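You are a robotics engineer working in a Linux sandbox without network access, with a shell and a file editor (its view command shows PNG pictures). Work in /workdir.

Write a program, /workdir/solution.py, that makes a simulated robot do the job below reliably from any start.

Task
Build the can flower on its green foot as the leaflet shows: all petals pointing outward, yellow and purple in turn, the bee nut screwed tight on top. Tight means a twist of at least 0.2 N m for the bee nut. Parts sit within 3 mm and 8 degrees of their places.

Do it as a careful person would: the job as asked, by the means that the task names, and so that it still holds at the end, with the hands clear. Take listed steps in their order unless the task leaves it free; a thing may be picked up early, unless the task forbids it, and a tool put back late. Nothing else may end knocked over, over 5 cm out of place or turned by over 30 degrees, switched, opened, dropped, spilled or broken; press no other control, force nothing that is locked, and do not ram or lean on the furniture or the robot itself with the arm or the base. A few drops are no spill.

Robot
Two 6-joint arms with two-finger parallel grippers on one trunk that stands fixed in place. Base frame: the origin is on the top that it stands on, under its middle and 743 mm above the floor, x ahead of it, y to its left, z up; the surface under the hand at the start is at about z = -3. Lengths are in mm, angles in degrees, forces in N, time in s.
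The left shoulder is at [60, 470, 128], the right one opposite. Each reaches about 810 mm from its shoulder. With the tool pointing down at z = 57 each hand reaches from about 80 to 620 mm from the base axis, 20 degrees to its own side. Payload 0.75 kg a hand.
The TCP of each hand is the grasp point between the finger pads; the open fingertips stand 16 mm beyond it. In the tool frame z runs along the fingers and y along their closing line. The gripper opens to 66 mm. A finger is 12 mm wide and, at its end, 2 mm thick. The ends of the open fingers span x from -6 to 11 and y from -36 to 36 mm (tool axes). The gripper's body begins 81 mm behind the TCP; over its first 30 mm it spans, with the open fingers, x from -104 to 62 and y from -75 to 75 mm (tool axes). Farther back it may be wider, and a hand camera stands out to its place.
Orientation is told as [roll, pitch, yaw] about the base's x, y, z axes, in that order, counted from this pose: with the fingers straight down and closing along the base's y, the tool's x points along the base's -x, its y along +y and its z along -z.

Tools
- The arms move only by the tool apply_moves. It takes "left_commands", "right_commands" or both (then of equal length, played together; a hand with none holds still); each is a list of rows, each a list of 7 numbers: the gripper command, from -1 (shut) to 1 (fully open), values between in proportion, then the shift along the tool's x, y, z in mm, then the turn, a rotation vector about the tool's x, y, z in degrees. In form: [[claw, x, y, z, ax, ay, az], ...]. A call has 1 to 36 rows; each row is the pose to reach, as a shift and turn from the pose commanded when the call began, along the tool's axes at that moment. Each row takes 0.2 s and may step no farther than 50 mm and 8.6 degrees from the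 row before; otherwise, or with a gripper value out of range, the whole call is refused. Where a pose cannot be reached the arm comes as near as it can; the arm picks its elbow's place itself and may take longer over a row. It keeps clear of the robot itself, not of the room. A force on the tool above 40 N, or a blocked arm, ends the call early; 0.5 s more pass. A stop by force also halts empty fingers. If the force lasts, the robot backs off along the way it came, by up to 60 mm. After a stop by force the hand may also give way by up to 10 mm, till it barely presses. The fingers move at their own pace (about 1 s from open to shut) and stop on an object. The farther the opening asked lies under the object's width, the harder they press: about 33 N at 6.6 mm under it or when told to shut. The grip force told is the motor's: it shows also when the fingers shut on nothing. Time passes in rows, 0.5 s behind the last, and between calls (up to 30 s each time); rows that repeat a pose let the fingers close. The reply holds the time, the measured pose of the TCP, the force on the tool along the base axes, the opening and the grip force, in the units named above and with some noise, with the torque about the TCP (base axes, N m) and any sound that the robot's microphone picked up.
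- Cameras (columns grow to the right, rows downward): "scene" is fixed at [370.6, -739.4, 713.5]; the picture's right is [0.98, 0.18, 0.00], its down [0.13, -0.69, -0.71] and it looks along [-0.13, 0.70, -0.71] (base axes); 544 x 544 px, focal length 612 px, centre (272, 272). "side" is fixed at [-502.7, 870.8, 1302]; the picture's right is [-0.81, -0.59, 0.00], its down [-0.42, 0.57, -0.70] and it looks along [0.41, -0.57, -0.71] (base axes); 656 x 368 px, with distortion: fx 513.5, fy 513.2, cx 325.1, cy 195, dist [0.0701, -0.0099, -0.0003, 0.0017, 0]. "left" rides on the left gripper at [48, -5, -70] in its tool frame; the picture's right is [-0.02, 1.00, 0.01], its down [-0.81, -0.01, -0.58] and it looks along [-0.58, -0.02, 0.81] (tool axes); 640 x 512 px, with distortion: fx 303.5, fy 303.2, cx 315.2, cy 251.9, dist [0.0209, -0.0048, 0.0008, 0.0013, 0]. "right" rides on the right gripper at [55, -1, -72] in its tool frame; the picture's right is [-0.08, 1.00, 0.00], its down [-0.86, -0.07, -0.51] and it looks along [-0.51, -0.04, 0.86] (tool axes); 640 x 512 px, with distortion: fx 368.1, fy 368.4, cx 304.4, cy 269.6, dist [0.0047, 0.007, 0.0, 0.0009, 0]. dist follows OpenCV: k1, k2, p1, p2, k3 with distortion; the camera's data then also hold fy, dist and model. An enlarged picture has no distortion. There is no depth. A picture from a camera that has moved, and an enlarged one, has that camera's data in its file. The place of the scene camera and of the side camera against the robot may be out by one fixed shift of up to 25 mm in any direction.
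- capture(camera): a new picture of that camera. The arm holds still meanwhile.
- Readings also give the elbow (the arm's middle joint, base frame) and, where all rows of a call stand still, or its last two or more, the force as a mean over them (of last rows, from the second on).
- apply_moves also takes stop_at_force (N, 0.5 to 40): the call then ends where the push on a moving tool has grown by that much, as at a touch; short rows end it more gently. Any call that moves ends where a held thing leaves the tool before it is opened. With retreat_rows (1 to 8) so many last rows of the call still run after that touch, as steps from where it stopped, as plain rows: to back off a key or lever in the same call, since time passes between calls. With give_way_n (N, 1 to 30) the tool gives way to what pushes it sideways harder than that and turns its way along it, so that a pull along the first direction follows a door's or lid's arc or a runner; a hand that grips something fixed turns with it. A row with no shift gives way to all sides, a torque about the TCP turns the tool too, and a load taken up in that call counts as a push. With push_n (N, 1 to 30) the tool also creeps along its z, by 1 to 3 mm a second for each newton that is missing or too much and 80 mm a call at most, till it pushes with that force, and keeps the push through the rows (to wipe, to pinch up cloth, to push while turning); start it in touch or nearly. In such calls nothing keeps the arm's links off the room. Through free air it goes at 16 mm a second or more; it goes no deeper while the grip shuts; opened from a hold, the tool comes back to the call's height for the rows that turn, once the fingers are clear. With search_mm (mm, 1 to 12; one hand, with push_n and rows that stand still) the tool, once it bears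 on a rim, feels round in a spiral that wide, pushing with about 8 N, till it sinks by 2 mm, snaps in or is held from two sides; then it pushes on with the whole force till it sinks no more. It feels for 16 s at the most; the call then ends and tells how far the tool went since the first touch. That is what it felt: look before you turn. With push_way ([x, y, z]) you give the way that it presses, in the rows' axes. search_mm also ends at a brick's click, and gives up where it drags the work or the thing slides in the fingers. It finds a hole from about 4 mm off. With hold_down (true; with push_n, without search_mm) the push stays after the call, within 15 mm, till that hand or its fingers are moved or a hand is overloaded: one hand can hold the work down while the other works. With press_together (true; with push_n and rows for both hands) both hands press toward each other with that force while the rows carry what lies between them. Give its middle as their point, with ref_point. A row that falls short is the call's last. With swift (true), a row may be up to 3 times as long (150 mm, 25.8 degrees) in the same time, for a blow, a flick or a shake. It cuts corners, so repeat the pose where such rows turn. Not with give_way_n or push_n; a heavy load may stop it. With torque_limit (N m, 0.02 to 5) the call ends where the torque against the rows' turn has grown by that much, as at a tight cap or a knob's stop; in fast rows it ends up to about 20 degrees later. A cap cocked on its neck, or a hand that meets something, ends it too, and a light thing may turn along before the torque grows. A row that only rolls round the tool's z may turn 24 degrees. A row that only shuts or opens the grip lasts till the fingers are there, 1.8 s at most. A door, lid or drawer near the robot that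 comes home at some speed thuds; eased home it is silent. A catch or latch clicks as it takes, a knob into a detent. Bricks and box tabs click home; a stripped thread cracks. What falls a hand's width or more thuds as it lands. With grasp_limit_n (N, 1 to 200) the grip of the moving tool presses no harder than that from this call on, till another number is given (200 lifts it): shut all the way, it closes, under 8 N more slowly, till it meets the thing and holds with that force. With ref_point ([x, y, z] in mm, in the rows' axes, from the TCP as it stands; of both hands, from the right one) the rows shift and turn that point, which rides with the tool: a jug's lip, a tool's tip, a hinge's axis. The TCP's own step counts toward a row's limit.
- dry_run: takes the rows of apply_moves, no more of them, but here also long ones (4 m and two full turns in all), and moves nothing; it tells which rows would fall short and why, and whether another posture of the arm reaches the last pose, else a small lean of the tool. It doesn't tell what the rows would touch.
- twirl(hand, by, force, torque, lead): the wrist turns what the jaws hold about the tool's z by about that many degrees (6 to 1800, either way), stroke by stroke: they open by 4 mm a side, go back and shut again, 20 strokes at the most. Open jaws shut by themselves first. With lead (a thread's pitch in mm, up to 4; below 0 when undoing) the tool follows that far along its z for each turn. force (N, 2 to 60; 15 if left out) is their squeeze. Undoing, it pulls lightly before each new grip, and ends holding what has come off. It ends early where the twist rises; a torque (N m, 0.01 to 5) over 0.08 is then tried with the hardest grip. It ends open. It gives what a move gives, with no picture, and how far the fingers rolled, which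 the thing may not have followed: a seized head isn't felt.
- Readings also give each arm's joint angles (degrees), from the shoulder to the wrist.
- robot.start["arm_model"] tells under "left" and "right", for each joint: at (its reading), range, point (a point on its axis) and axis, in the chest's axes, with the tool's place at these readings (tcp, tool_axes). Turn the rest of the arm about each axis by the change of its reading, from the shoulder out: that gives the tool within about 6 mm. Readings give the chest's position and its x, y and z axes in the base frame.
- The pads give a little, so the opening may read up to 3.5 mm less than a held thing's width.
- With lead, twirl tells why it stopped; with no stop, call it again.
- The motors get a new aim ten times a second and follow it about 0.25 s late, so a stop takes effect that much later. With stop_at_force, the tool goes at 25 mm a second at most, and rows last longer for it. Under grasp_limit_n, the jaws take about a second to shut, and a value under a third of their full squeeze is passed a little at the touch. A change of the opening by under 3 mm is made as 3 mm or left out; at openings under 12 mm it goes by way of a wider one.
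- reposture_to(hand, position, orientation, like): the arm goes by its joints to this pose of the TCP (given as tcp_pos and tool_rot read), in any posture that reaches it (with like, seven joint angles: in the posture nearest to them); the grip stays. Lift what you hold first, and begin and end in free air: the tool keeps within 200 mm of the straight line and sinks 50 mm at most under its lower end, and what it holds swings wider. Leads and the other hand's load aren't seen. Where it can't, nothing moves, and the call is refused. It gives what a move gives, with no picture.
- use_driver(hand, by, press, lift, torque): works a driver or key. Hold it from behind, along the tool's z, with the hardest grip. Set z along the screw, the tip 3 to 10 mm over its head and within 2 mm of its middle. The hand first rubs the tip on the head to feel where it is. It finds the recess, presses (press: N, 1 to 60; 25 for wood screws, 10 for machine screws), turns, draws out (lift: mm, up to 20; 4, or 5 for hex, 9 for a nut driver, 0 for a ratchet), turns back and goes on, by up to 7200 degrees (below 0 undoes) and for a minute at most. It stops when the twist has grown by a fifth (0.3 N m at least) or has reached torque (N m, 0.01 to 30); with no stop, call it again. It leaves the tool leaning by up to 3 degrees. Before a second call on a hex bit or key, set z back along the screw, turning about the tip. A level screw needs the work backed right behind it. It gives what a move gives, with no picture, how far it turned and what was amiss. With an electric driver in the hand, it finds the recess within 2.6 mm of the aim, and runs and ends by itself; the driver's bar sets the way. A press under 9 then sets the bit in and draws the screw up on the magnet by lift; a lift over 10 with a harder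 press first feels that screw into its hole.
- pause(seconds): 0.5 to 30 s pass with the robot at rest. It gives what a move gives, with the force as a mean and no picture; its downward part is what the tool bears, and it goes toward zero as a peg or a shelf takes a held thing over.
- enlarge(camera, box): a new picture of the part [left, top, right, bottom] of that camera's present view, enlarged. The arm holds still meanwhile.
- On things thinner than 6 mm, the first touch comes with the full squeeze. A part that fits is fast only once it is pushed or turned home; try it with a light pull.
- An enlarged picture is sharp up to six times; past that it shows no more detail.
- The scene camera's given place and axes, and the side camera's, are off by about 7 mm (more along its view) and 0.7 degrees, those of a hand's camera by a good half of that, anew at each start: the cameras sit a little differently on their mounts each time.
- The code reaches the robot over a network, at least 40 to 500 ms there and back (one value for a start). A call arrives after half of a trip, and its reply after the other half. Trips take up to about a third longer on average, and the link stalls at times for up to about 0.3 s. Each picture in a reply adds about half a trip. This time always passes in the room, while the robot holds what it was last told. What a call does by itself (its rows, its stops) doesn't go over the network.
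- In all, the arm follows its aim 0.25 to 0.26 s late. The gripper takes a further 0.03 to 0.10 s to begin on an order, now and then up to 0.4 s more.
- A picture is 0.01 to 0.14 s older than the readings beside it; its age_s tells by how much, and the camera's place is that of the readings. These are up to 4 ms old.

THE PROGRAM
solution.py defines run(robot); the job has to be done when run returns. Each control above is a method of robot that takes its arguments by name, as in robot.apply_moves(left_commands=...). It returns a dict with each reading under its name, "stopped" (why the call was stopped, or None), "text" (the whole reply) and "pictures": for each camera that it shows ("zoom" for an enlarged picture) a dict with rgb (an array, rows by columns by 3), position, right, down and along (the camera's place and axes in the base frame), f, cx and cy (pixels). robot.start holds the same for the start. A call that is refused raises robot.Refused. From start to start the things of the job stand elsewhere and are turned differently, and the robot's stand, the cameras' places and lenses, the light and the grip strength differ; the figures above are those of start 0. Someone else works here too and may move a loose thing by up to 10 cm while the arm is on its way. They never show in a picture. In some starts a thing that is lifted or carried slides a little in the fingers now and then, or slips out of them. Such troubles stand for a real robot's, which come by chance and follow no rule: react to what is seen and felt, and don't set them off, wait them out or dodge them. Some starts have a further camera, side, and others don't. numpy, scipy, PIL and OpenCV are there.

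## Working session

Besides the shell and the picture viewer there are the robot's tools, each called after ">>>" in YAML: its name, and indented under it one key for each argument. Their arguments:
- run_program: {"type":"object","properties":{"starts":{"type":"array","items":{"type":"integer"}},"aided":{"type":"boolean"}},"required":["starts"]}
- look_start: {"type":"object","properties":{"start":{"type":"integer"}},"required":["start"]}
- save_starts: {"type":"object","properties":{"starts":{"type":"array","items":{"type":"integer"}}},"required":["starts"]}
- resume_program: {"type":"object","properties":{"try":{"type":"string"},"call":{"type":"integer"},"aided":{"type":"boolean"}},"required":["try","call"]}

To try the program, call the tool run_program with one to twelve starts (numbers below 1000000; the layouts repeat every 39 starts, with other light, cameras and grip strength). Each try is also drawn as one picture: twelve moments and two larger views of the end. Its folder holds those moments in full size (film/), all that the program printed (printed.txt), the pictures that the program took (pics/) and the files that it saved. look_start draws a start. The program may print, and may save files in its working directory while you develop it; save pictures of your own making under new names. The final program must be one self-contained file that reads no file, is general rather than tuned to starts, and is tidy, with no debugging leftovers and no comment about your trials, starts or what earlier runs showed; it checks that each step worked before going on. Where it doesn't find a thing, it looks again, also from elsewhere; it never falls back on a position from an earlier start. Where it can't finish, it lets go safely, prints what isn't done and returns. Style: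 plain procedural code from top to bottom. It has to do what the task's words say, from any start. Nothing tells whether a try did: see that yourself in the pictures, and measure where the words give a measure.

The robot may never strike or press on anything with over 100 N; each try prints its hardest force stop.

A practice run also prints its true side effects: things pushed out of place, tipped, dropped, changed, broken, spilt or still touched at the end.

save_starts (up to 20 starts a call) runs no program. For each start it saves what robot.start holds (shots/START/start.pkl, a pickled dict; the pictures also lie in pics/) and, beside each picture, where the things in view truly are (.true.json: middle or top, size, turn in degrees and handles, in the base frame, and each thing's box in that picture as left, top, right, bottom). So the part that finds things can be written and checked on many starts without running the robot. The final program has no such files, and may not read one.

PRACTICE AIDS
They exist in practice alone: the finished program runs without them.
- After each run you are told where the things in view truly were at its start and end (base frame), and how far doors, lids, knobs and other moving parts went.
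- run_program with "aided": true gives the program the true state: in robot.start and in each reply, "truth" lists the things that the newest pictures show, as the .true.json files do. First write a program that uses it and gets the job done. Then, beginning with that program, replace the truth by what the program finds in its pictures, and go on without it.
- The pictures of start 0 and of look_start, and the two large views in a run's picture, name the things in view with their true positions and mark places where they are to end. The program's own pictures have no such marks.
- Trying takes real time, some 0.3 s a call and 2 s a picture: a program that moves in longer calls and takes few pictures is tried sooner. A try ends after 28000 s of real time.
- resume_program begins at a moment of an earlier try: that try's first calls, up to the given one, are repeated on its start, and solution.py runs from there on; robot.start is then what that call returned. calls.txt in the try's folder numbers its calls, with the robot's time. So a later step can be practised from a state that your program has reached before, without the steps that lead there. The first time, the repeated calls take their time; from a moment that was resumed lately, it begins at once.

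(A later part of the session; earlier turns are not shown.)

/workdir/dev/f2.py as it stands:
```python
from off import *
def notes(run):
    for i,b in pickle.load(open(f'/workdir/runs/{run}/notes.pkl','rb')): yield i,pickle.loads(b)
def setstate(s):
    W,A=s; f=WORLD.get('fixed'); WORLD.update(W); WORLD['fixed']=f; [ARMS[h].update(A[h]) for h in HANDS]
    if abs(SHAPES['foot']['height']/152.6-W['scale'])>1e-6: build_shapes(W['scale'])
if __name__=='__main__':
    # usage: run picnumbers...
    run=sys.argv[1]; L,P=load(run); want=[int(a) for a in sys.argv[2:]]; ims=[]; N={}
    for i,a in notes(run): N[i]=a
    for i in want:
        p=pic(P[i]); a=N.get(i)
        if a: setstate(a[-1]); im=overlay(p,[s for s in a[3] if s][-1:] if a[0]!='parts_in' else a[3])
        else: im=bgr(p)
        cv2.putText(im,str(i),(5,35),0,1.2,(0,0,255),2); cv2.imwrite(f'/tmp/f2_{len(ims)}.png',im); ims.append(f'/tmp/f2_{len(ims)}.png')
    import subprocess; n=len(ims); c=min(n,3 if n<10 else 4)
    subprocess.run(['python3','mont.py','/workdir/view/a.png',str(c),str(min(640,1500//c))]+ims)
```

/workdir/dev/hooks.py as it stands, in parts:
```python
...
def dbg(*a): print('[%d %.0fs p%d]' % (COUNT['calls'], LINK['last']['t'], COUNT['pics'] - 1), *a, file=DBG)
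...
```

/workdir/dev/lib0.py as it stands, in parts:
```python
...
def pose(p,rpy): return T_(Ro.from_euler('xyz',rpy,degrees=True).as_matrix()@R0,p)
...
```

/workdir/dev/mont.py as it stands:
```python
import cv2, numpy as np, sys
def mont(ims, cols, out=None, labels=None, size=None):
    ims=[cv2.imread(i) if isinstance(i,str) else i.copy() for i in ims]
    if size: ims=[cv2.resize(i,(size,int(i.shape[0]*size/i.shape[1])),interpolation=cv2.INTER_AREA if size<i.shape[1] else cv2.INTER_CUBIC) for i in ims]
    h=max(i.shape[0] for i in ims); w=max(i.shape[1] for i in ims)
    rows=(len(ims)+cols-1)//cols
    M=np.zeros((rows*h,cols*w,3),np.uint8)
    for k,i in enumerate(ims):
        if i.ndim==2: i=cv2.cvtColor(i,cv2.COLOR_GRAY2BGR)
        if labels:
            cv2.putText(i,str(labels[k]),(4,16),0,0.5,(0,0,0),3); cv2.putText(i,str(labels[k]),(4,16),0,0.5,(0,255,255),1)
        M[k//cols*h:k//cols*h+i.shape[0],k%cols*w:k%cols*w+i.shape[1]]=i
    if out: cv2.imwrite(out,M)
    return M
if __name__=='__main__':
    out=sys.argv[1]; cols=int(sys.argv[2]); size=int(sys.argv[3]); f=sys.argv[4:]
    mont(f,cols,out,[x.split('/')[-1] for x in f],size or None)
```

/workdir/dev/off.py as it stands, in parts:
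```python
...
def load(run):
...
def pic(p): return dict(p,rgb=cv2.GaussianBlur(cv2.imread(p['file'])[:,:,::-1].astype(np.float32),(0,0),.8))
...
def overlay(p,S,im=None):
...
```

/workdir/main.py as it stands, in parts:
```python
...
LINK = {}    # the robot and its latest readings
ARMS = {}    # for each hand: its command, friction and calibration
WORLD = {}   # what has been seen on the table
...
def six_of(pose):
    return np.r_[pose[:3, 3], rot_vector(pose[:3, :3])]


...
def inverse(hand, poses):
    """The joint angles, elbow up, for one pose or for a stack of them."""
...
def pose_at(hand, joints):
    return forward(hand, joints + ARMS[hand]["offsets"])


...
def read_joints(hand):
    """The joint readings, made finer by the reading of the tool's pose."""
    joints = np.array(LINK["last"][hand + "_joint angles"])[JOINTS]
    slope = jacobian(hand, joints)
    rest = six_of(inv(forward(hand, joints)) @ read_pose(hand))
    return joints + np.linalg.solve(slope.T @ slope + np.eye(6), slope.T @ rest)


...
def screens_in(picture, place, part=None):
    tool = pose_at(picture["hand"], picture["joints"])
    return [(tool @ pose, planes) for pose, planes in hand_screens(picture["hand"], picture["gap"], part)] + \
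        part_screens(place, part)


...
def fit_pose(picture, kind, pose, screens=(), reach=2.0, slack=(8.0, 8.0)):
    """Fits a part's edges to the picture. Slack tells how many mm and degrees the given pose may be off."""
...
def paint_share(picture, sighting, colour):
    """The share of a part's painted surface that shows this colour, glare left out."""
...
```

>>> run_program:
  starts: [1,0,29,22]

```text
start 1: the program ran to its end; ended at 538 s after 562 calls; force stops 0; side effects: cf large is still touched; picture: runs/017_start1/film.png
truly, at the start (base frame, mm): flower foot middle [383.0, 240.0, 73.0], turned -94.0 degrees; long stem bead middle [190.0, -42.0, 10.0], turned 39.0 degrees; pair of leaves middle [338.0, 381.0, 5.0], turned -178.0 degrees; long stem bead middle [401.0, 143.0, 10.0], turned -24.0 degrees; large slotted disc middle [282.0, 61.0, 10.0], turned 6.0 degrees; spacer bead middle [233.0, 445.0, 6.0], turned 99.0 degrees; small slotted disc middle [139.0, 231.0, 10.0], turned 94.0 degrees; domed bead middle [499.0, 371.0, 5.0], turned -84.0 degrees; large petal middle [223.0, -149.0, 1.0], turned -68.0 degrees; large petal middle [259.0, 235.0, 1.0], turned 53.0 degrees; large petal middle [86.0, 66.0, 1.0], turned -32.0 degrees; large petal middle [489.0, -116.0, 1.0], turned 12.0 degrees; large petal middle [384.0, 33.0, 1.0], turned 45.0 degrees; large petal middle [362.0, -95.0, 1.0], turned -5.0 degrees; small petal middle [270.0, 517.0, 9.0], turned 102.0 degrees; small petal middle [405.0, 570.0, 9.0], turned 48.0 degrees
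truly, at the end (base frame, mm): flower foot middle [449.0, 244.0, 73.0], turned -94.0 degrees; long stem bead middle [449.0, 244.0, 60.0], turned -2.0 degrees; pair of leaves middle [449.0, 244.0, 43.0], turned 180.0 degrees; long stem bead middle [449.0, 244.0, 27.0], turned -41.0 degrees; large slotted disc middle [449.0, 244.0, 81.0], turned -2.0 degrees; spacer bead middle [233.0, 445.0, 6.0], turned 99.0 degrees; small slotted disc middle [139.0, 231.0, 10.0], turned 94.0 degrees; domed bead middle [499.0, 371.0, 5.0], turned -84.0 degrees; large petal middle [229.0, -113.0, 1.0], turned -90.0 degrees; large petal middle [480.0, 295.0, 83.0], turned 59.0 degrees; large petal middle [509.0, 242.0, 84.0], turned -1.0 degrees; large petal middle [477.0, 193.0, 102.0], turned -65.0 degrees; large petal middle [421.0, 297.0, 83.0], turned 118.0 degrees; large petal middle [388.0, 246.0, 84.0], turned 178.0 degrees; small petal middle [270.0, 517.0, 9.0], turned 102.0 degrees; small petal middle [405.0, 570.0, 9.0], turned 48.0 degrees
Setback: the flower has been moved.
Setback: the large petal has shifted.
Setback: stopped in row 3 (right hand): the held thing left the tool; the commanded pose is now the measured one.
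Setback: the large petal has shifted.
Setback: the large petal is not seen in the hand.
Setback: the large petal is not seen in the hand.
Setback: the large petal is not seen in the hand.
Setback: the large petal is not seen in the hand.
Setback: the large petal has shifted.
Setback: the large petal is not seen in the hand.
Setback: the large petal is not seen in the hand.
Setback: the large petal is not seen in the hand.
Setback: the large petal is not seen in the hand.
['large petal', 'large petal', 'spacer', 'small disc', 'small petal', 'small petal', 'small petal', 'small petal', 'small petal', 'small petal', 'dome', 'bee'] {'calls': 562, 'pics': 258} 781 69

start 0: the program ran to its end; ended at 786 s after 847 calls; force stops 0; side effects: none; picture: runs/017_start0/film.png
truly, at the start (base frame, mm): flower foot middle [148.0, 49.0, 71.0], turned 98.0 degrees; long stem bead middle [232.0, 20.0, 8.0], turned -172.0 degrees; pair of leaves middle [407.0, -26.0, 3.0], turned 6.0 degrees; long stem bead middle [178.0, 148.0, 8.0], turned 109.0 degrees; large slotted disc middle [338.0, -226.0, 8.0], turned -75.0 degrees; spacer bead middle [240.0, -131.0, 4.0], turned -59.0 degrees; small slotted disc middle [414.0, 65.0, 8.0], turned -76.0 degrees; domed bead middle [465.0, -366.0, 3.0], turned 26.0 degrees; large petal middle [342.0, -102.0, -1.0], turned -27.0 degrees; large petal middle [289.0, -3.0, -1.0], turned -7.0 degrees; large petal middle [198.0, -361.0, 7.0], turned 141.0 degrees; large petal middle [138.0, -101.0, -1.0], turned 26.0 degrees; large petal middle [109.0, -231.0, -1.0], turned 157.0 degrees; large petal middle [422.0, -216.0, -1.0], turned -163.0 degrees; small petal middle [417.0, 208.0, 7.0], turned -133.0 degrees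; small petal middle [417.0, -122.0, 7.0], turned -94.0 degrees
truly, at the end (base frame, mm): flower foot middle [148.0, 49.0, 71.0], turned 98.0 degrees; long stem bead middle [148.0, 50.0, 25.0], turned -149.0 degrees; pair of leaves middle [148.0, 50.0, 42.0], turned -3.0 degrees; long stem bead middle [148.0, 50.0, 58.0], turned 120.0 degrees; large slotted disc middle [149.0, 50.0, 79.0], turned 172.0 degrees; spacer bead middle [240.0, -131.0, 4.0], turned -59.0 degrees; small slotted disc middle [414.0, 65.0, 8.0], turned -76.0 degrees; domed bead middle [465.0, -366.0, 3.0], turned 26.0 degrees; large petal middle [171.0, -6.0, 82.0], turned -69.0 degrees; large petal middle [208.0, 42.0, 82.0], turned -8.0 degrees; large petal middle [124.0, 142.0, 7.0], turned 91.0 degrees; large petal middle [125.0, 105.0, 82.0], turned 113.0 degrees; large petal middle [89.0, 57.0, 82.0], turned 174.0 degrees; large petal middle [111.0, 2.0, 82.0], turned -129.0 degrees; small petal middle [417.0, 208.0, 7.0], turned -133.0 degrees; small petal middle [417.0, -122.0, 7.0], turned -94.0 degrees
Setback: the large petal is not held well.
Setback: the large petal has shifted.
Setback: the large petal did not go in.
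Setback: the large petal is not seen in the hand.
Setback: the large petal is not seen in the hand.
Setback: the large petal is not seen in the hand.
Setback: the large petal did not go in.
Setback: stopped in row 3 (left hand): the held thing left the tool; the commanded pose is now the measured one.
Setback: there is no way to get a large petal to its place.
Setback: there is no way to get a large petal to its place.
Setback: there is no way to get a large petal to its place.
Setback: there is no way to get a large petal to its place.
Setback: there is no way to get a large petal to its place.
Setback: there is no way to get a large petal to its place.
Setback: there is no way to get a large petal to its place.
Setback: there is no way to get a large petal to its place.
Setback: there is no way to get a large petal to its place.
['large petal', 'spacer', 'small disc', 'small petal', 'small petal', 'small petal', 'small petal', 'small petal', 'small petal', 'dome', 'bee'] {'calls': 847, 'pics': 485} 1181 92

start 29: the program ran to its end; ended at 1008 s after 903 calls; force stops 0; side effects: none; picture: runs/017_start29/film.png
truly, at the start (base frame, mm): flower foot middle [378.0, 0.0, 68.0], turned 170.0 degrees; long stem bead middle [422.0, 68.0, 7.0], turned 114.0 degrees; pair of leaves middle [477.0, -63.0, 2.0], turned -93.0 degrees; long stem bead middle [265.0, 21.0, 7.0], turned -67.0 degrees; large slotted disc middle [341.0, 101.0, 7.0], turned -3.0 degrees; spacer bead middle [246.0, -14.0, 3.0], turned 162.0 degrees; small slotted disc middle [277.0, -154.0, 7.0], turned -157.0 degrees; domed bead middle [519.0, -314.0, 2.0], turned 78.0 degrees; large petal middle [159.0, -139.0, -1.0], turned -92.0 degrees; large petal middle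 [377.0, -321.0, 15.0], turned -95.0 degrees; large petal middle [199.0, -398.0, -1.0], turned -121.0 degrees; large petal middle [109.0, -255.0, -1.0], turned 140.0 degrees; large petal middle [358.0, -123.0, -1.0], turned -161.0 degrees; large petal middle [451.0, -199.0, -1.0], turned 95.0 degrees; small petal middle [149.0, -36.0, 7.0], turned 64.0 degrees; small petal middle [188.0, 241.0, 7.0], turned -7.0 degrees
truly, at the end (base frame, mm): flower foot middle [378.0, 0.0, 68.0], turned 170.0 degrees; long stem bead middle [378.0, 0.0, 24.0], turned 105.0 degrees; pair of leaves middle [378.0, 0.0, 39.0], turned -131.0 degrees; long stem bead middle [378.0, 0.0, 55.0], turned -145.0 degrees; large slotted disc middle [377.0, 0.0, 76.0], turned 112.0 degrees; spacer bead middle [377.0, 0.0, 92.0], turned 77.0 degrees; small slotted disc middle [377.0, 0.0, 109.0], turned -155.0 degrees; domed bead middle [519.0, -314.0, 2.0], turned 78.0 degrees; large petal middle [399.0, -54.0, 78.0], turned -69.0 degrees; large petal middle [355.0, 53.0, 78.0], turned 113.0 degrees; large petal middle [413.0, 45.0, 78.0], turned 53.0 degrees; large petal middle [435.0, -8.0, 78.0], turned -8.0 degrees; large petal middle [320.0, 7.0, 78.0], turned 173.0 degrees; large petal middle [341.0, -46.0, 78.0], turned -129.0 degrees; small petal middle [337.0, -19.0, 110.0], turned -154.0 degrees; small petal middle [414.0, -25.0, 110.0], turned -35.0 degrees
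Setback: the large petal is not seen in the hand.
Setback: the large petal is not seen in the hand.
Setback: the large petal is not seen in the hand.
Setback: the large petal is not seen in the hand.
Setback: the small petal is not held well.
Setback: the small petal is not held well.
Setback: the small petal did not go in.
Setback: the small petal is not held well.
Setback: the small petal has shifted.
Setback: the small petal is not where it was.
Setback: the small petal is not where it was.
Setback: the small petal has shifted.
['small petal', 'dome', 'bee'] {'calls': 903, 'pics': 319} 1484 88

start 22: the program ran to its end; ended at 1076 s after 926 calls; force stops 0; side effects: none; picture: runs/017_start22/film.png
truly, at the start (base frame, mm): flower foot middle [348.0, 81.0, 72.0], turned 180.0 degrees; long stem bead middle [177.0, 193.0, 9.0], turned 70.0 degrees; pair of leaves middle [431.0, 27.0, 4.0], turned -102.0 degrees; long stem bead middle [222.0, 236.0, 9.0], turned -11.0 degrees; large slotted disc middle [403.0, 206.0, 9.0], turned -129.0 degrees; spacer bead middle [320.0, 349.0, 5.0], turned -154.0 degrees; small slotted disc middle [350.0, -85.0, 9.0], turned -140.0 degrees; domed bead middle [454.0, -87.0, 4.0], turned -46.0 degrees; large petal middle [249.0, 11.0, 0.0], turned 81.0 degrees; large petal middle [340.0, -288.0, 12.0], turned -52.0 degrees; large petal middle [141.0, 26.0, 0.0], turned 90.0 degrees; large petal middle [139.0, -241.0, 0.0], turned -149.0 degrees; large petal middle [228.0, -287.0, 8.0], turned -164.0 degrees; large petal middle [133.0, -118.0, 0.0], turned -153.0 degrees; small petal middle [80.0, 167.0, 9.0], turned -32.0 degrees; small petal middle [529.0, 355.0, 9.0], turned -8.0 degrees
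truly, at the end (base frame, mm): flower foot middle [348.0, 81.0, 72.0], turned 180.0 degrees; long stem bead middle [348.0, 80.0, 59.0], turned 80.0 degrees; pair of leaves middle [348.0, 81.0, 42.0], turned 179.0 degrees; long stem bead middle [348.0, 81.0, 26.0], turned -38.0 degrees; large slotted disc middle [348.0, 80.0, 80.0], turned 124.0 degrees; spacer bead middle [348.0, 80.0, 97.0], turned -158.0 degrees; small slotted disc middle [348.0, 80.0, 114.0], turned -134.0 degrees; domed bead middle [348.0, 81.0, 131.0], turned -28.0 degrees; large petal middle [366.0, 124.0, 90.0], turned 41.0 degrees; large petal middle [289.0, 76.0, 83.0], turned -175.0 degrees; large petal middle [322.0, 26.0, 83.0], turned -116.0 degrees; large petal middle [314.0, 130.0, 83.0], turned 124.0 degrees; large petal middle [408.0, 85.0, 83.0], turned 5.0 degrees; large petal middle [382.0, 31.0, 83.0], turned -55.0 degrees; small petal middle [381.0, 112.0, 115.0], turned 45.0 degrees; small petal middle [393.0, 69.0, 115.0], turned -14.0 degrees
Setback: the large petal did not go in.
Setback: the large petal did not go in.
Setback: the large petal has shifted.
Setback: the large petal is not held well.
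Setback: the large petal is not seen in the hand.
Setback: the large petal is not seen in the hand.
Setback: the way is out of reach.
Setback: the large petal did not go in.
Setback: the large petal did not go in.
Setback: the dome did not go in.
['bee'] {'calls': 926, 'pics': 283} 1783 82
```

```bash
cd /workdir && cat > dev/lg.sh <<'E'
#!/bin/bash
# usage: lg.sh run from to [grep -v pattern]
awk -v a=$2 -v b=$3 '{n=substr($1,2)+0; if(n>=a&&n<=b)print}' /workdir/runs/$1/dbg.txt | grep -Ev "${4:-XXXX}" | sed -E 's/ [0-9]+s p/ p/; s/-?0\. /0 /g; s/-?0\.\]/0]/g; s/ +/ /g; s/\[ /[/g; s/ \]/]/g; s/large petal/LP/g; s/small petal/SP/g; s/'"'"'//g; s/True/T/' | cut -c1-150
E
chmod +x dev/lg.sh; dev/lg.sh 017_start1 0 600 'settle|push|look_at|in_hand'; dev/lg.sh 017_start1 470 562 'settle|MOVE|SETB'
```

```text
[187 p167] [-1.04 -0.01 0.36 3.11 -0.73 3.82 -0.19 0.26 -0.18 0.55 -0.15 -0.04 -1.66 -0.72 0.48 4.23 -0.54 -7.49 -0.16 -0.07 0.07 0.38 -0.32 -0.08 -3.
[187 p167] MOVE bead green loose [402. 141. -3.] tilt 0 0.0 l az 0 lean -0 steps 1 
[198 p169] MOVE bead green held [401. 141. -3.] tilt 0 0.0 l az -0 lean -0 steps 1 
[211 p177] FIND_FLOWER left T calls 7
[211 p177] STEP-SETBACK the flower has been moved
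[211 p177] MOVE bead green held [401. 141. -3.] tilt 0 0.0 l az -0 lean -0 steps 1 
[230 p180] MOVE leaves green loose [339. 378. -3.] tilt 0 0.0 l az 0 lean -0 steps 1 
[242 p182] MOVE leaves green held [339. 379. -3.] tilt 0 0.0 l az 0 lean -0 steps 1 
[261 p185] MOVE bead green loose [192. -45. -3.] tilt 0 0.0 l az 0 lean -0 steps 1 
[274 p187] MOVE bead green held [192. -45. -2.] tilt 0 0.0 l az -0 lean -0 steps 1 
[286 p190] MOVE large disc wood loose [284. 59. -3.] tilt 0 0.0 l az 0 lean -0 steps 1 
[295 p192] MOVE large disc wood held [283. 59. -2.] tilt 0 0.0 l az -0 lean -0 steps 1 
[308 p195] MOVE LP purple loose [244. 211. 7.] tilt 23 0.0 l az 0 lean -0 steps 1 1
[319 p197] MOVE LP purple held [244. 211. 7.] tilt 23 0.0 l az -1 lean -0 steps 1 1
[338 p200] MOVE LP yellow loose [366. 12. 7.] tilt 23 0.0 l az 0 lean -0 steps 1 2
[349 p202] MOVE LP yellow held [366. 12. 7.] tilt 23 0.0 l az 1 lean -0 steps 1 2
[364 p205] MOVE LP purple loose [338. -94. 7.] tilt 23 5.4 l az -90 lean -45 steps 1 3
[375 p207] MOVE LP purple held [338. -95. 7.] tilt 23 0.7 l az -90 lean -45 steps 1 3
[390 p210] MOVE LP purple loose [465. -123. 6.] tilt 23 7.7 r az -180 lean 16 steps 2 
[393 p211] STEP-SETBACK the LP has shifted
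[393 p211] MOVE LP purple loose [467. -121. 11.] tilt 23 7.7 r az -120 lean 16 steps 2 
[407 p212] STOPPED apply_moves stopped in row 3 (right hand): the held thing left the tool; the commanded pose is now the measured one
[407 p212] STEP-SETBACK stopped in row 3 (right hand): the held thing left the tool; the commanded pose is now the measured one
[409 p212] NOTE_SLIP right None calls 2
[418 p218] parts_in [493. -169. 5.] 41 [(LP, purple, 0.98)] 0.2
[421 p221] parts_in [462. -173. 5.] 6 [(LP, purple, 0.95)] 0.2
[422 p222] SEARCH LP T calls 13
[422 p222] MOVE LP purple loose [462. -172. 11.] tilt 176 23.3 r az 90 lean 180 steps 3 
[438 p224] MOVE LP purple held [464. -171. 11.] tilt 175 21.3 r az 90 lean 180 steps 3 
[445 p225] MOVE LP purple loose [297. 37. 11.] tilt 175 14.3 l az -90 lean 126 steps 2 
[448 p226] STEP-SETBACK the LP has shifted
[448 p226] MOVE LP yellow loose [65. 77. 8.] tilt 23 0.1 l az 15 lean -0 steps 1 0
[459 p228] MOVE LP yellow held [64. 77. 9.] tilt 23 0.0 l az 15 lean 0 steps 1 0
[472 p231] MOVE LP yellow loose [214. -127. 9.] tilt 23 3.2 l az 0 lean -35 steps 1 4
[485 p233] MOVE LP yellow held [215. -128. 8.] tilt 23 0.5 l az -0 lean -34 steps 1 4
[489 p235] STEP-SETBACK the LP is not seen in the hand
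[489 p235] MOVE LP yellow held [215. -128. 8.] tilt 23 2.5 l az -0 lean -34 steps 1 4
[493 p237] STEP-SETBACK the LP is not seen in the hand
[493 p237] MOVE LP yellow held [215. -128. 8.] tilt 23 5.0 l az -0 lean -34 steps 1 4
[497 p239] STEP-SETBACK the LP is not seen in the hand
[497 p239] MOVE LP yellow held [215. -128. 8.] tilt 23 7.5 l az -0 lean -34 steps 1 4
[501 p241] STEP-SETBACK the LP is not seen in the hand
[507 p242] SET_ASIDE left None calls 6
[507 p242] MOVE LP purple loose [293. 34. 8.] tilt 175 14.8 l az 90 lean -138 steps 2 
[524 p244] MOVE LP purple held [293. 33. 8.] tilt 175 12.3 l az 91 lean -128 steps 2 
[530 p245] MOVE LP purple loose [107. 126. 9.] tilt 90 3.3 l az -60 lean 35 steps 1 5
[534 p247] STEP-SETBACK the LP has shifted
[534 p247] MOVE LP purple loose [100 122. 4.] tilt 90 6.8 l az 105 lean -65 steps 1 5
[546 p249] MOVE LP purple held [100 122. 5.] tilt 90 0.0 l az 103 lean -63 steps 1 5
[550 p251] STEP-SETBACK the LP is not seen in the hand
[550 p251] MOVE LP purple held [100 122. 5.] tilt 90 2.5 l az 103 lean -63 steps 1 5
[554 p253] STEP-SETBACK the LP is not seen in the hand
[554 p253] MOVE LP purple held [100 122. 5.] tilt 90 5.0 l az 103 lean -63 steps 1 5
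[558 p255] STEP-SETBACK the LP is not seen in the hand
[558 p255] MOVE LP purple held [100 122. 5.] tilt 90 7.5 l az 103 lean -63 steps 1 5
[562 p257] STEP-SETBACK the LP is not seen in the hand
[472 p231] look_at LP T [0.89/0.96] [0.2 -0.8 0.1] [0.1 0.7 -0.3]
[474 p232] look_at LP T [0.79/1.00] [0.5 -1.2 -0.6] [0.2 0.2 -0.1]
[485 p233] in_hand T [0.85/0.39] gap 10.0 [-0.7 0.3 0.8] [-0.6 -0.4 0]
[487 p234] look_at large disc T [0.92/0.56] [0.1 -0.1 0.1] [1.3 1.1 -1.4]
[489 p235] in_hand False [None, None] gap 10.0 [0 0 0] [0 0 0]
[491 p236] look_at large disc T [0.95/0.64] [-0.1 0.2 0.2] [0 0.1 -0.1]
[493 p237] in_hand False [None, None] gap 10.0 [0 0 0] [0 0 0]
[495 p238] look_at large disc T [0.94/0.64] [0.3 -0.2 0] [0 -0.1 0]
[497 p239] in_hand False [None, None] gap 10.0 [0 0 0] [0 0 0]
[499 p240] look_at large disc T [0.94/0.64] [-0.2 -0.1 -0.3] [0 0.1 0]
[501 p241] in_hand False [None, None] gap 10.0 [0 0 0] [0 0 0]
[503 p242] in_hand T [0.77/0.39] gap 10.0 [0.2 0 -0.3] [0.3 0.2 -0.2]
[505 p242] push [1. 3.9 0.3] [-3.2, 11.9, 3.0]
[507 p242] SET_ASIDE left None calls 6
[509 p243] look_at LP T [0.91/1.00] [0.7 -0.5 -0.1] [0.2 0.2 -0.9]
[524 p244] in_hand T [0.62/0.35, 1.00/0.31] gap 6.6 [1.8 0.4 6.9] [4.3 -10.2 2.6]
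[526 p245] in_hand False [None, None] gap 6.6 [0 0 0] [0 0 0]
[528 p245] push [-0.1 -0.1 -0.2] [1.4, 5.8, 3.4]
[532 p246] look_at LP False [None, None, None] [0 0 0] [0 0 0]
[534 p247] look_at LP T [0.87/0.99] [-7.4 -3.9 -4.8] [-0.6 0 -0.2]
[536 p248] look_at LP T [0.86/1.00] [0.1 0.1 0.5] [0.2 0.2 0.4]
[546 p249] in_hand T [0.66/0.46, 0.76/0.49] gap 10.0 [0.1 0.2 -0.7] [-2. -2.5 -1.2]
[548 p250] look_at large disc T [0.92/0.67] [0.2 0.7 0.1] [-0.1 0 0.1]
[550 p251] in_hand False [None, None] gap 10.0 [0 0 0] [0 0 0]
[552 p252] look_at large disc T [0.93/0.63] [0 -0.2 -0.2] [-0.1 0 0]
[554 p253] in_hand False [None, None] gap 10.0 [0 0 0] [0 0 0]
[556 p254] look_at large disc T [0.91/0.60] [0.1 0 0] [0 0 0]
[558 p255] in_hand False [None, None] gap 10.0 [0 0 0] [0 0 0]
[560 p256] look_at large disc T [0.90/0.60] [-0.1 0.2 -0.1] [0 0 0]
[562 p257] in_hand False [None, None] gap 10.0 [0 0 0] [0 0 0]
```

View /workdir/runs/017_start22/film.png

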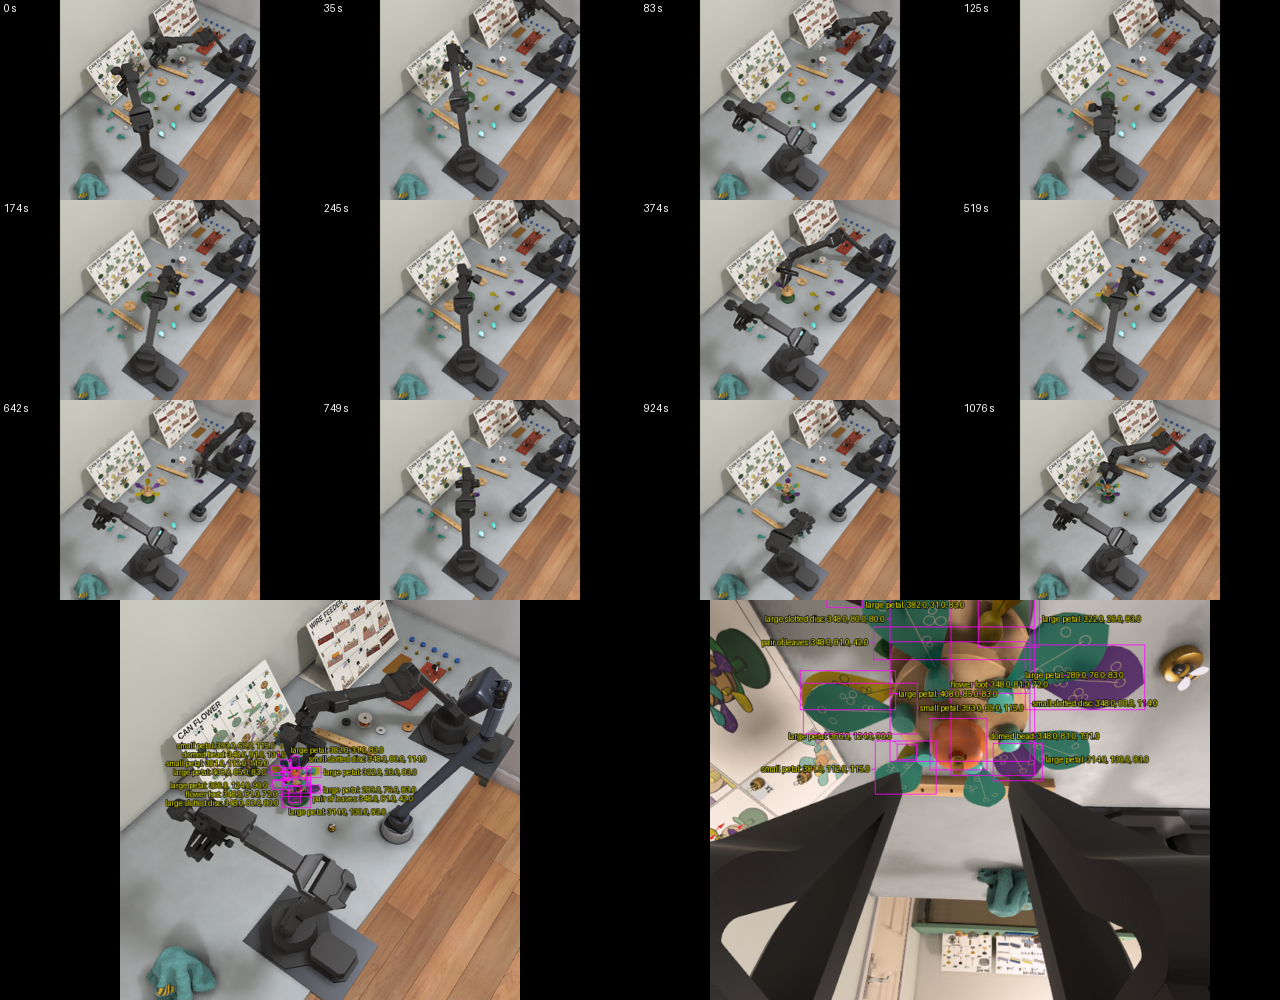

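```bash
cd /workdir/dev && export OMP_NUM_THREADS=1 && cat > f3.py <<'E'
from f2 import *
# refit in-hand / look_at pictures from the assumed pose, show whatever the fit gives
import subprocess
ims=[]
for arg in sys.argv[1:]:
    if 'start' in arg:
        run=arg; L,P=load(run); N=dict(notes(run)); continue
    i=int(arg); p=pic(P[i]); a=N[i]; setstate(a[-1]); part=WORLD['parts'][a[2]]; hand=a[1]
    if a[0]=='in_hand': ARMS[hand]['load']=part; pose=pose_at(hand,p['joints'])@inv(part['grasp'])
    else: pose=part['pose']
    sc=screens_in(p,pose[:3,3],part)
    s=fit_pose(p,part['kind'],pose,sc,2.5,(2.,4.)); s=fit_pose(p,part['kind'],s['pose'],sc,1.2,(2.,4.))
    print(run,i,a[0],'%.2f/%.2f'%(s['score'],s['shown']),'paint %.2f'%paint_share(p,s,part['colour']) if 'local' in s else '',six_of(inv(pose)@s['pose']).round(1))
    cv2.imwrite(f'/tmp/{i}.png',overlay(p,[s])); ims.append(f'/tmp/{i}.png')
n=len(ims); c=min(n,3 if n<10 else 4)
subprocess.run(['python3','mont.py','/workdir/view/a.png',str(c),str(min(640,1440//c))]+ims)
E
python3 f3.py 017_start1 211 233 235 244 249 251
```

```text
017_start1 211 look_at 0.87/1.00 paint 0.79 [ 0.5  1.8  5.1  0.8 -0.1  0.2]
017_start1 233 in_hand 0.85/0.39 paint 0.85 [ 1.1  0.3 -0.2  0.5 -0.4  0.4]
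017_start1 235 in_hand 0.00/0.00  [ 0.  0.  0. -0.  0. -0.]
017_start1 244 in_hand 0.62/0.35 paint 0.42 [-4.6  1.8 -3.4  4.2  6.2 -2.1]
017_start1 249 in_hand 0.66/0.46 paint 0.84 [-0.2 -0.1  0.2  0.9 -0.5  0.3]
017_start1 251 in_hand 0.72/0.48 paint 0.16 [-0.1  0.5 -0.1 -0.6 -0.3 -1. ]Traceback (most recent call last):
  File "/workdir/dev/f3.py", line 14, in <module>
    cv2.imwrite(f'/tmp/{i}.png',overlay(p,[s])); ims.append(f'/tmp/{i}.png')
                                ~~~~~~~^^^^^^^
  File "/workdir/dev/off.py", line 26, in overlay
    E,_=seen_edges(p,s['kind'],camera_of(p)@s['local'],screens_in(p,np.full(3,9999.))); uv,n=drawn_edges(p,s['local'],E); d,f=nearest_edges(p,uv,n,2.5)
                                                                                                                              ~~~~~~~~~~~~~^^^^^^^^^^^^
  File "/workdir/main.py", line 813, in nearest_edges
    offsets, strength = contrasts(picture, spots, normals, reach)
                        ~~~~~~~~~^^^^^^^^^^^^^^^^^^^^^^^^^^^^^^^^
  File "/workdir/main.py", line 804, in contrasts
    left, middle, right = (cv2.remap(picture["rgb"], np.float32(grid + side * normals[:, None, ::-1] * [-1.5, 1.5]),
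    ^^^^^^^^^^^^^^^^^^^
  File "/workdir/main.py", line 804, in <genexpr>
    left, middle, right = (cv2.remap(picture["rgb"], np.float32(grid + side * normals[:, None, ::-1] * [-1.5, 1.5]),
                           ~~~~~~~~~^^^^^^^^^^^^^^^^^^^^^^^^^^^^^^^^^^^^^^^^^^^^^^^^^^^^^^^^^^^^^^^^^^^^^^^^^^^^^^^^
                                     None, cv2.INTER_LINEAR, borderMode=cv2.BORDER_REPLICATE) for side in (-1, 0, 1))
                                     ^^^^^^^^^^^^^^^^^^^^^^^^^^^^^^^^^^^^^^^^^^^^^^^^^^^^^^^^
cv2.error: OpenCV(4.12.0) /io/opencv/modules/imgproc/src/imgwarp.cpp:1703: error: (-215:Assertion failed) !_map1.empty() in function 'remap'
```

View /workdir/view/a.png

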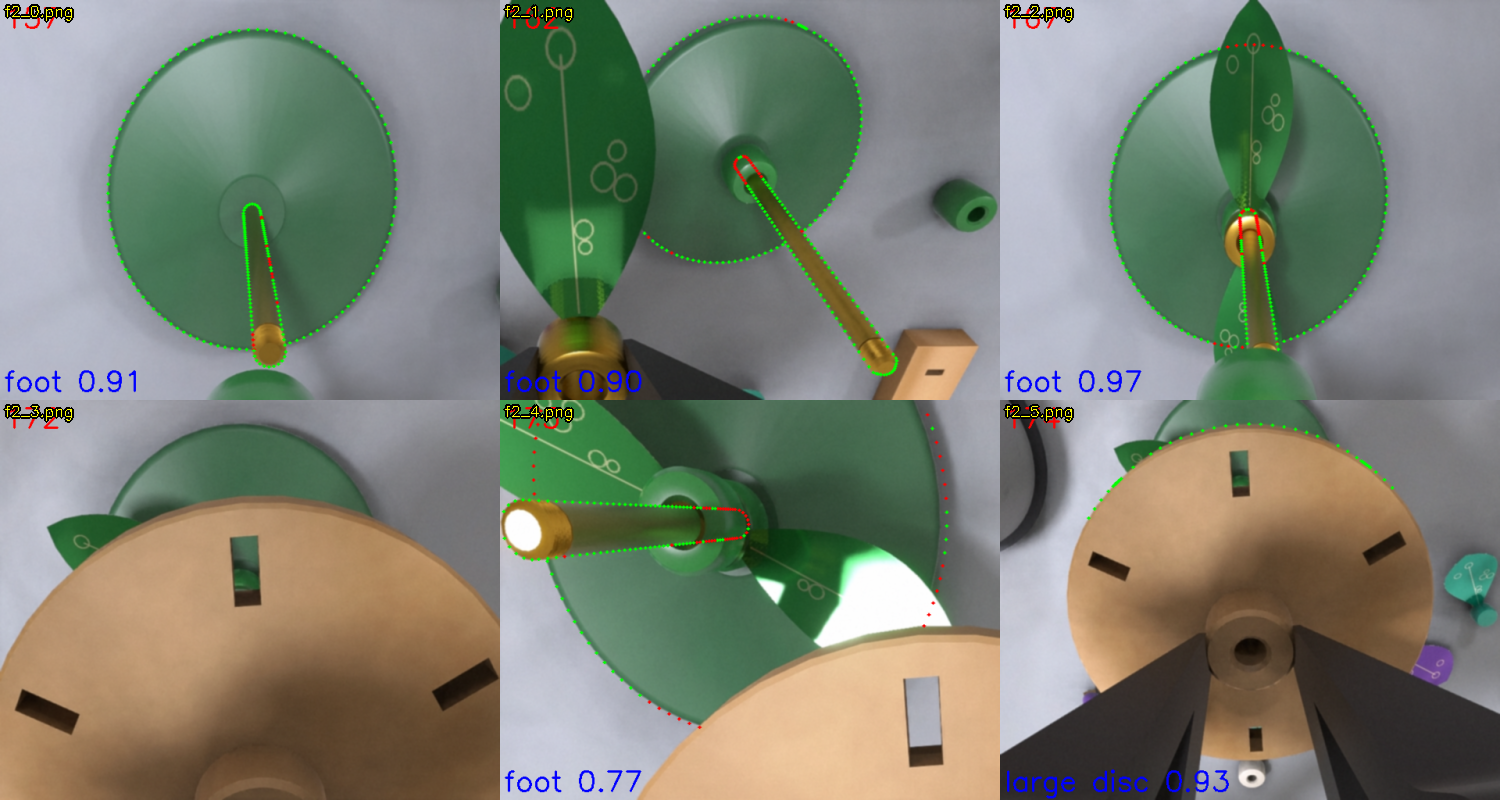

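```bash
cd /workdir/dev && export OMP_NUM_THREADS=1 && python3 - <<'E'
s=open('off.py').read()
s=s.replace("screens_in(p,np.full(3,9999.))); uv","screens_in(p,np.full(3,9999.),ARMS[p['hand']]['load'] if ARMS[p['hand']]['load'] and ARMS[p['hand']]['load']['kind']==s['kind'] else None)); uv")
open('off.py','w').write(s)
E
python3 f3.py 017_start1 211 233 235 244 249 251 >/dev/null
```

```text
(no output)
```

View /workdir/view/a.png

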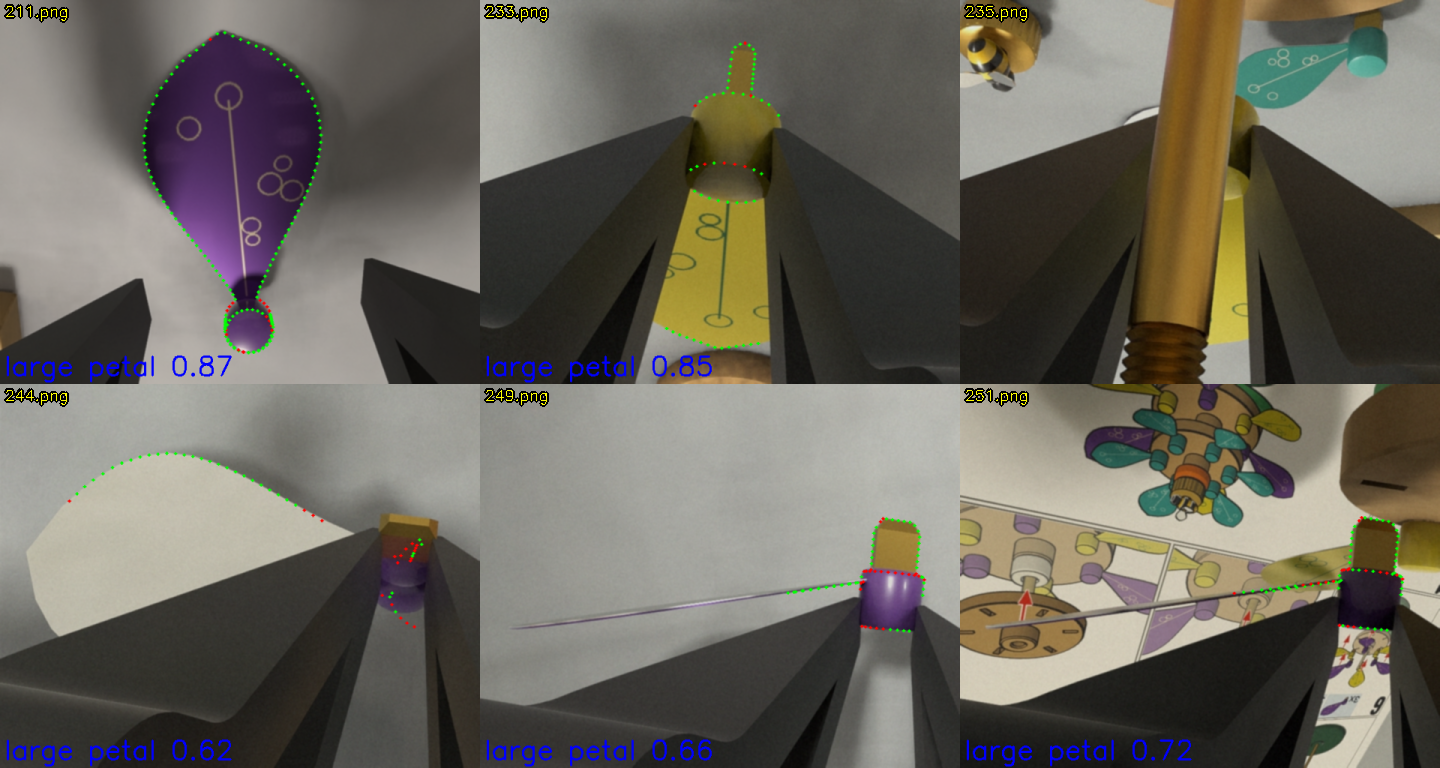

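```bash
cd /workdir && dev/lg.sh 017_start1 390 448 'parts_in|STEP'; dev/lg.sh 017_start1 507 524; head -1 runs/017_start1/dbg.txt; cd dev; cat > f4.py <<'E'
from off import *
run=sys.argv[1]; L,P=load(run); hand=sys.argv[2]
for i in range(int(sys.argv[3]),int(sys.argv[4])+1):
    n,k,d,c=L[i]
    if hand+'_tcp_pos' in d:
        LINK['last']=d
        print(i,n[:5],len(k.get(hand+'_commands',[])),np.array(d[hand+'_tcp_pos']),'cmd-q',(inverse(hand,c[hand] if i+1>=len(L) else L[i+1][3][hand])-read_joints(hand)).round(2),d[hand+'_finger_gap'],d[hand+'_gripper_force'],d[hand+'_ft_force'],read_joints(hand).round(0) if i==int(sys.argv[3]) else '')
E
python3 f4.py 017_start1 right 396 407
```

```text
[390 p210] look_at LP T [0.91/0.82] [-0.4 -1. 0.3] [0.7 0.9 0.3]
[390 p210] MOVE LP purple loose [465. -123. 6.] tilt 23 7.7 r az -180 lean 16 steps 2 
[393 p211] look_at LP T [0.89/1.00] [2. 2.3 4.4] [0.7 -0.1 0.2]
[393 p211] MOVE LP purple loose [467. -121. 11.] tilt 23 7.7 r az -120 lean 16 steps 2 
[395 p212] look_at LP T [0.82/1.00] [-0.4 -0.5 0.1] [-0.4 0.2 -0.1]
[399 p212] settle T 2 [-1.5 -2.4 -7.2] [0.8 0.1 0.7]
[405 p212] settle False 5 [-0.6 -1.3 -1.3] [0.5 0.4 0.8]
[407 p212] STOPPED apply_moves stopped in row 3 (right hand): the held thing left the tool; the commanded pose is now the measured one
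[409 p212] NOTE_SLIP right None calls 2
[422 p222] SEARCH LP T calls 13
[422 p222] MOVE LP purple loose [462. -172. 11.] tilt 176 23.3 r az 90 lean 180 steps 3 
[424 p223] look_at LP T [0.88/1.00] [1.6 0.7 0.5] [0.6 1. 0.1]
[432 p223] settle T 6 [1.4 0.4 1.7] [0.2 0.5 -0.5]
[435 p223] settle T 2 [1.1 -0.8 1.9] [-0.3 0.6 -0.8]
[438 p224] in_hand T [0.97/0.52] gap 6.6 [0.9 -0.3 -0.5] [0 0 -0.1]
[438 p224] MOVE LP purple held [464. -171. 11.] tilt 175 21.3 r az 90 lean 180 steps 3 
[440 p225] in_hand T [0.96/0.52] gap 6.6 [0 0 -0.1] [-0.1 0 0]
[442 p225] push [0.5 0.4 3.5] [2.5, 6.9, 11.8]
[443 p225] push [0.7 0.6 7.1] [-0.3, 0.8, 13.0]
[445 p225] MOVE LP purple loose [297. 37. 11.] tilt 175 14.3 l az -90 lean 126 steps 2 
[448 p226] look_at LP T [None, 0.85/1.00, 0.86/1.00] [-4.3 -3.2 -2.9] [0.2 -0.8 1.]
[448 p226] MOVE LP yellow loose [65. 77. 8.] tilt 23 0.1 l az 15 lean -0 steps 1 0
[507 p242] SET_ASIDE left None calls 6
[507 p242] MOVE LP purple loose [293. 34. 8.] tilt 175 14.8 l az 90 lean -138 steps 2 
[509 p243] look_at LP T [0.91/1.00] [0.7 -0.5 -0.1] [0.2 0.2 -0.9]
[515 p243] settle T 4 [-2.6 4.3 -1.1] [-0.6 0.4 -0.3]
[521 p243] settle False 5 [-0.4 2.3 0.3] [-0.1 -0.6 -1.2]
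[524 p244] in_hand T [0.62/0.35, 1.00/0.31] gap 6.6 [1.8 0.4 6.9] [4.3 -10.2 2.6]
[524 p244] MOVE LP purple held [293. 33. 8.] tilt 175 12.3 l az 91 lean -128 steps 2 
[187 91s p167] [-1.04 -0.01  0.36  3.11 -0.73  3.82 -0.19  0.26 -0.18  0.55 -0.15 -0.04 -1.66 -0.72  0.48  4.23 -0.54 -7.49 -0.16 -0.07  0.07  0.38 -0.32 -0.08 -3.06 96.99] [] [np.float64(0.8958333333333334), np.float64(1.0)] 185 27
396 apply 1 [ 477.  -133.    46.8] cmd-q [-0.12 -0.02  0.58  0.09 -1.34 -0.25] 19.0 0.1 [-13.6, -9.0, -1.2] [ 34.  51.  45.  14.  94. 150.]
397 apply 3 [ 471.  -131.7   26.3] cmd-q [ 0.14 -1.26  0.65  0.02 -1.21 -0.57] 19.0 0.0 [19.1, 12.1, -0.4] 
398 apply 1 [ 471.1 -131.3   26.6] cmd-q [ 0.17 -1.57 -0.23  0.07 -0.86 -0.64] 19.0 0.1 [1.3, -0.8, -6.8] 
399 apply 1 [ 473.2 -129.2   34.1] cmd-q [ 0.13 -1.87  1.02  0.11 -1.74 -0.48] 19.0 0.1 [-2.2, -0.8, -4.8] 
400 apply 4 [ 468.1 -128.6   20.9] cmd-q [ 0.15 -1.6   0.55  0.27 -1.38 -0.43] 19.0 0.1 [20.5, 13.7, -1.9] 
401 apply 1 [ 468.2 -127.8   20.8] cmd-q [ 0.1  -0.18 -0.34  0.16 -0.89  0.05] 19.0 0.0 [-1.1, -1.4, -0.4] 
402 apply 1 [ 468.2 -127.7   20.8] cmd-q [ 0.14 -0.15 -0.57 -0.01 -0.72  0.11] 19.0 0.1 [-11.5, -8.0, -1.8] 
403 apply 1 [ 470.6 -126.3   26.1] cmd-q [ 0.13 -0.25  0.37  0.04 -1.19 -0.04] 19.0 0.1 [-11.0, -8.0, -1.3] 
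404 apply 1 [ 469.3 -126.9   23.5] cmd-q [ 0.08 -0.55  0.74  0.2  -1.3  -0.54] 19.0 0.1 [11.4, 8.1, 1.2] 
405 apply 1 [ 469.2 -127.    22.9] cmd-q [ 0.06 -0.14  0.71  0.19 -1.09 -0.19] 19.0 0.0 [6.7, 4.7, 2.5] 
406 apply 1 [ 467.9 -126.1   22. ] cmd-q [-0.01 -0.15  0.5  -0.05 -0.98 -0.14] 8.8 28.7 [9.6, 7.4, 3.4] 
407 apply 5 [ 467.3 -125.6   31.7] cmd-q [-0.    0.02 -0.03  0.01  0.03 -0.  ] 0.0 22.7 [-1.3, -0.4, 0.3] 
```

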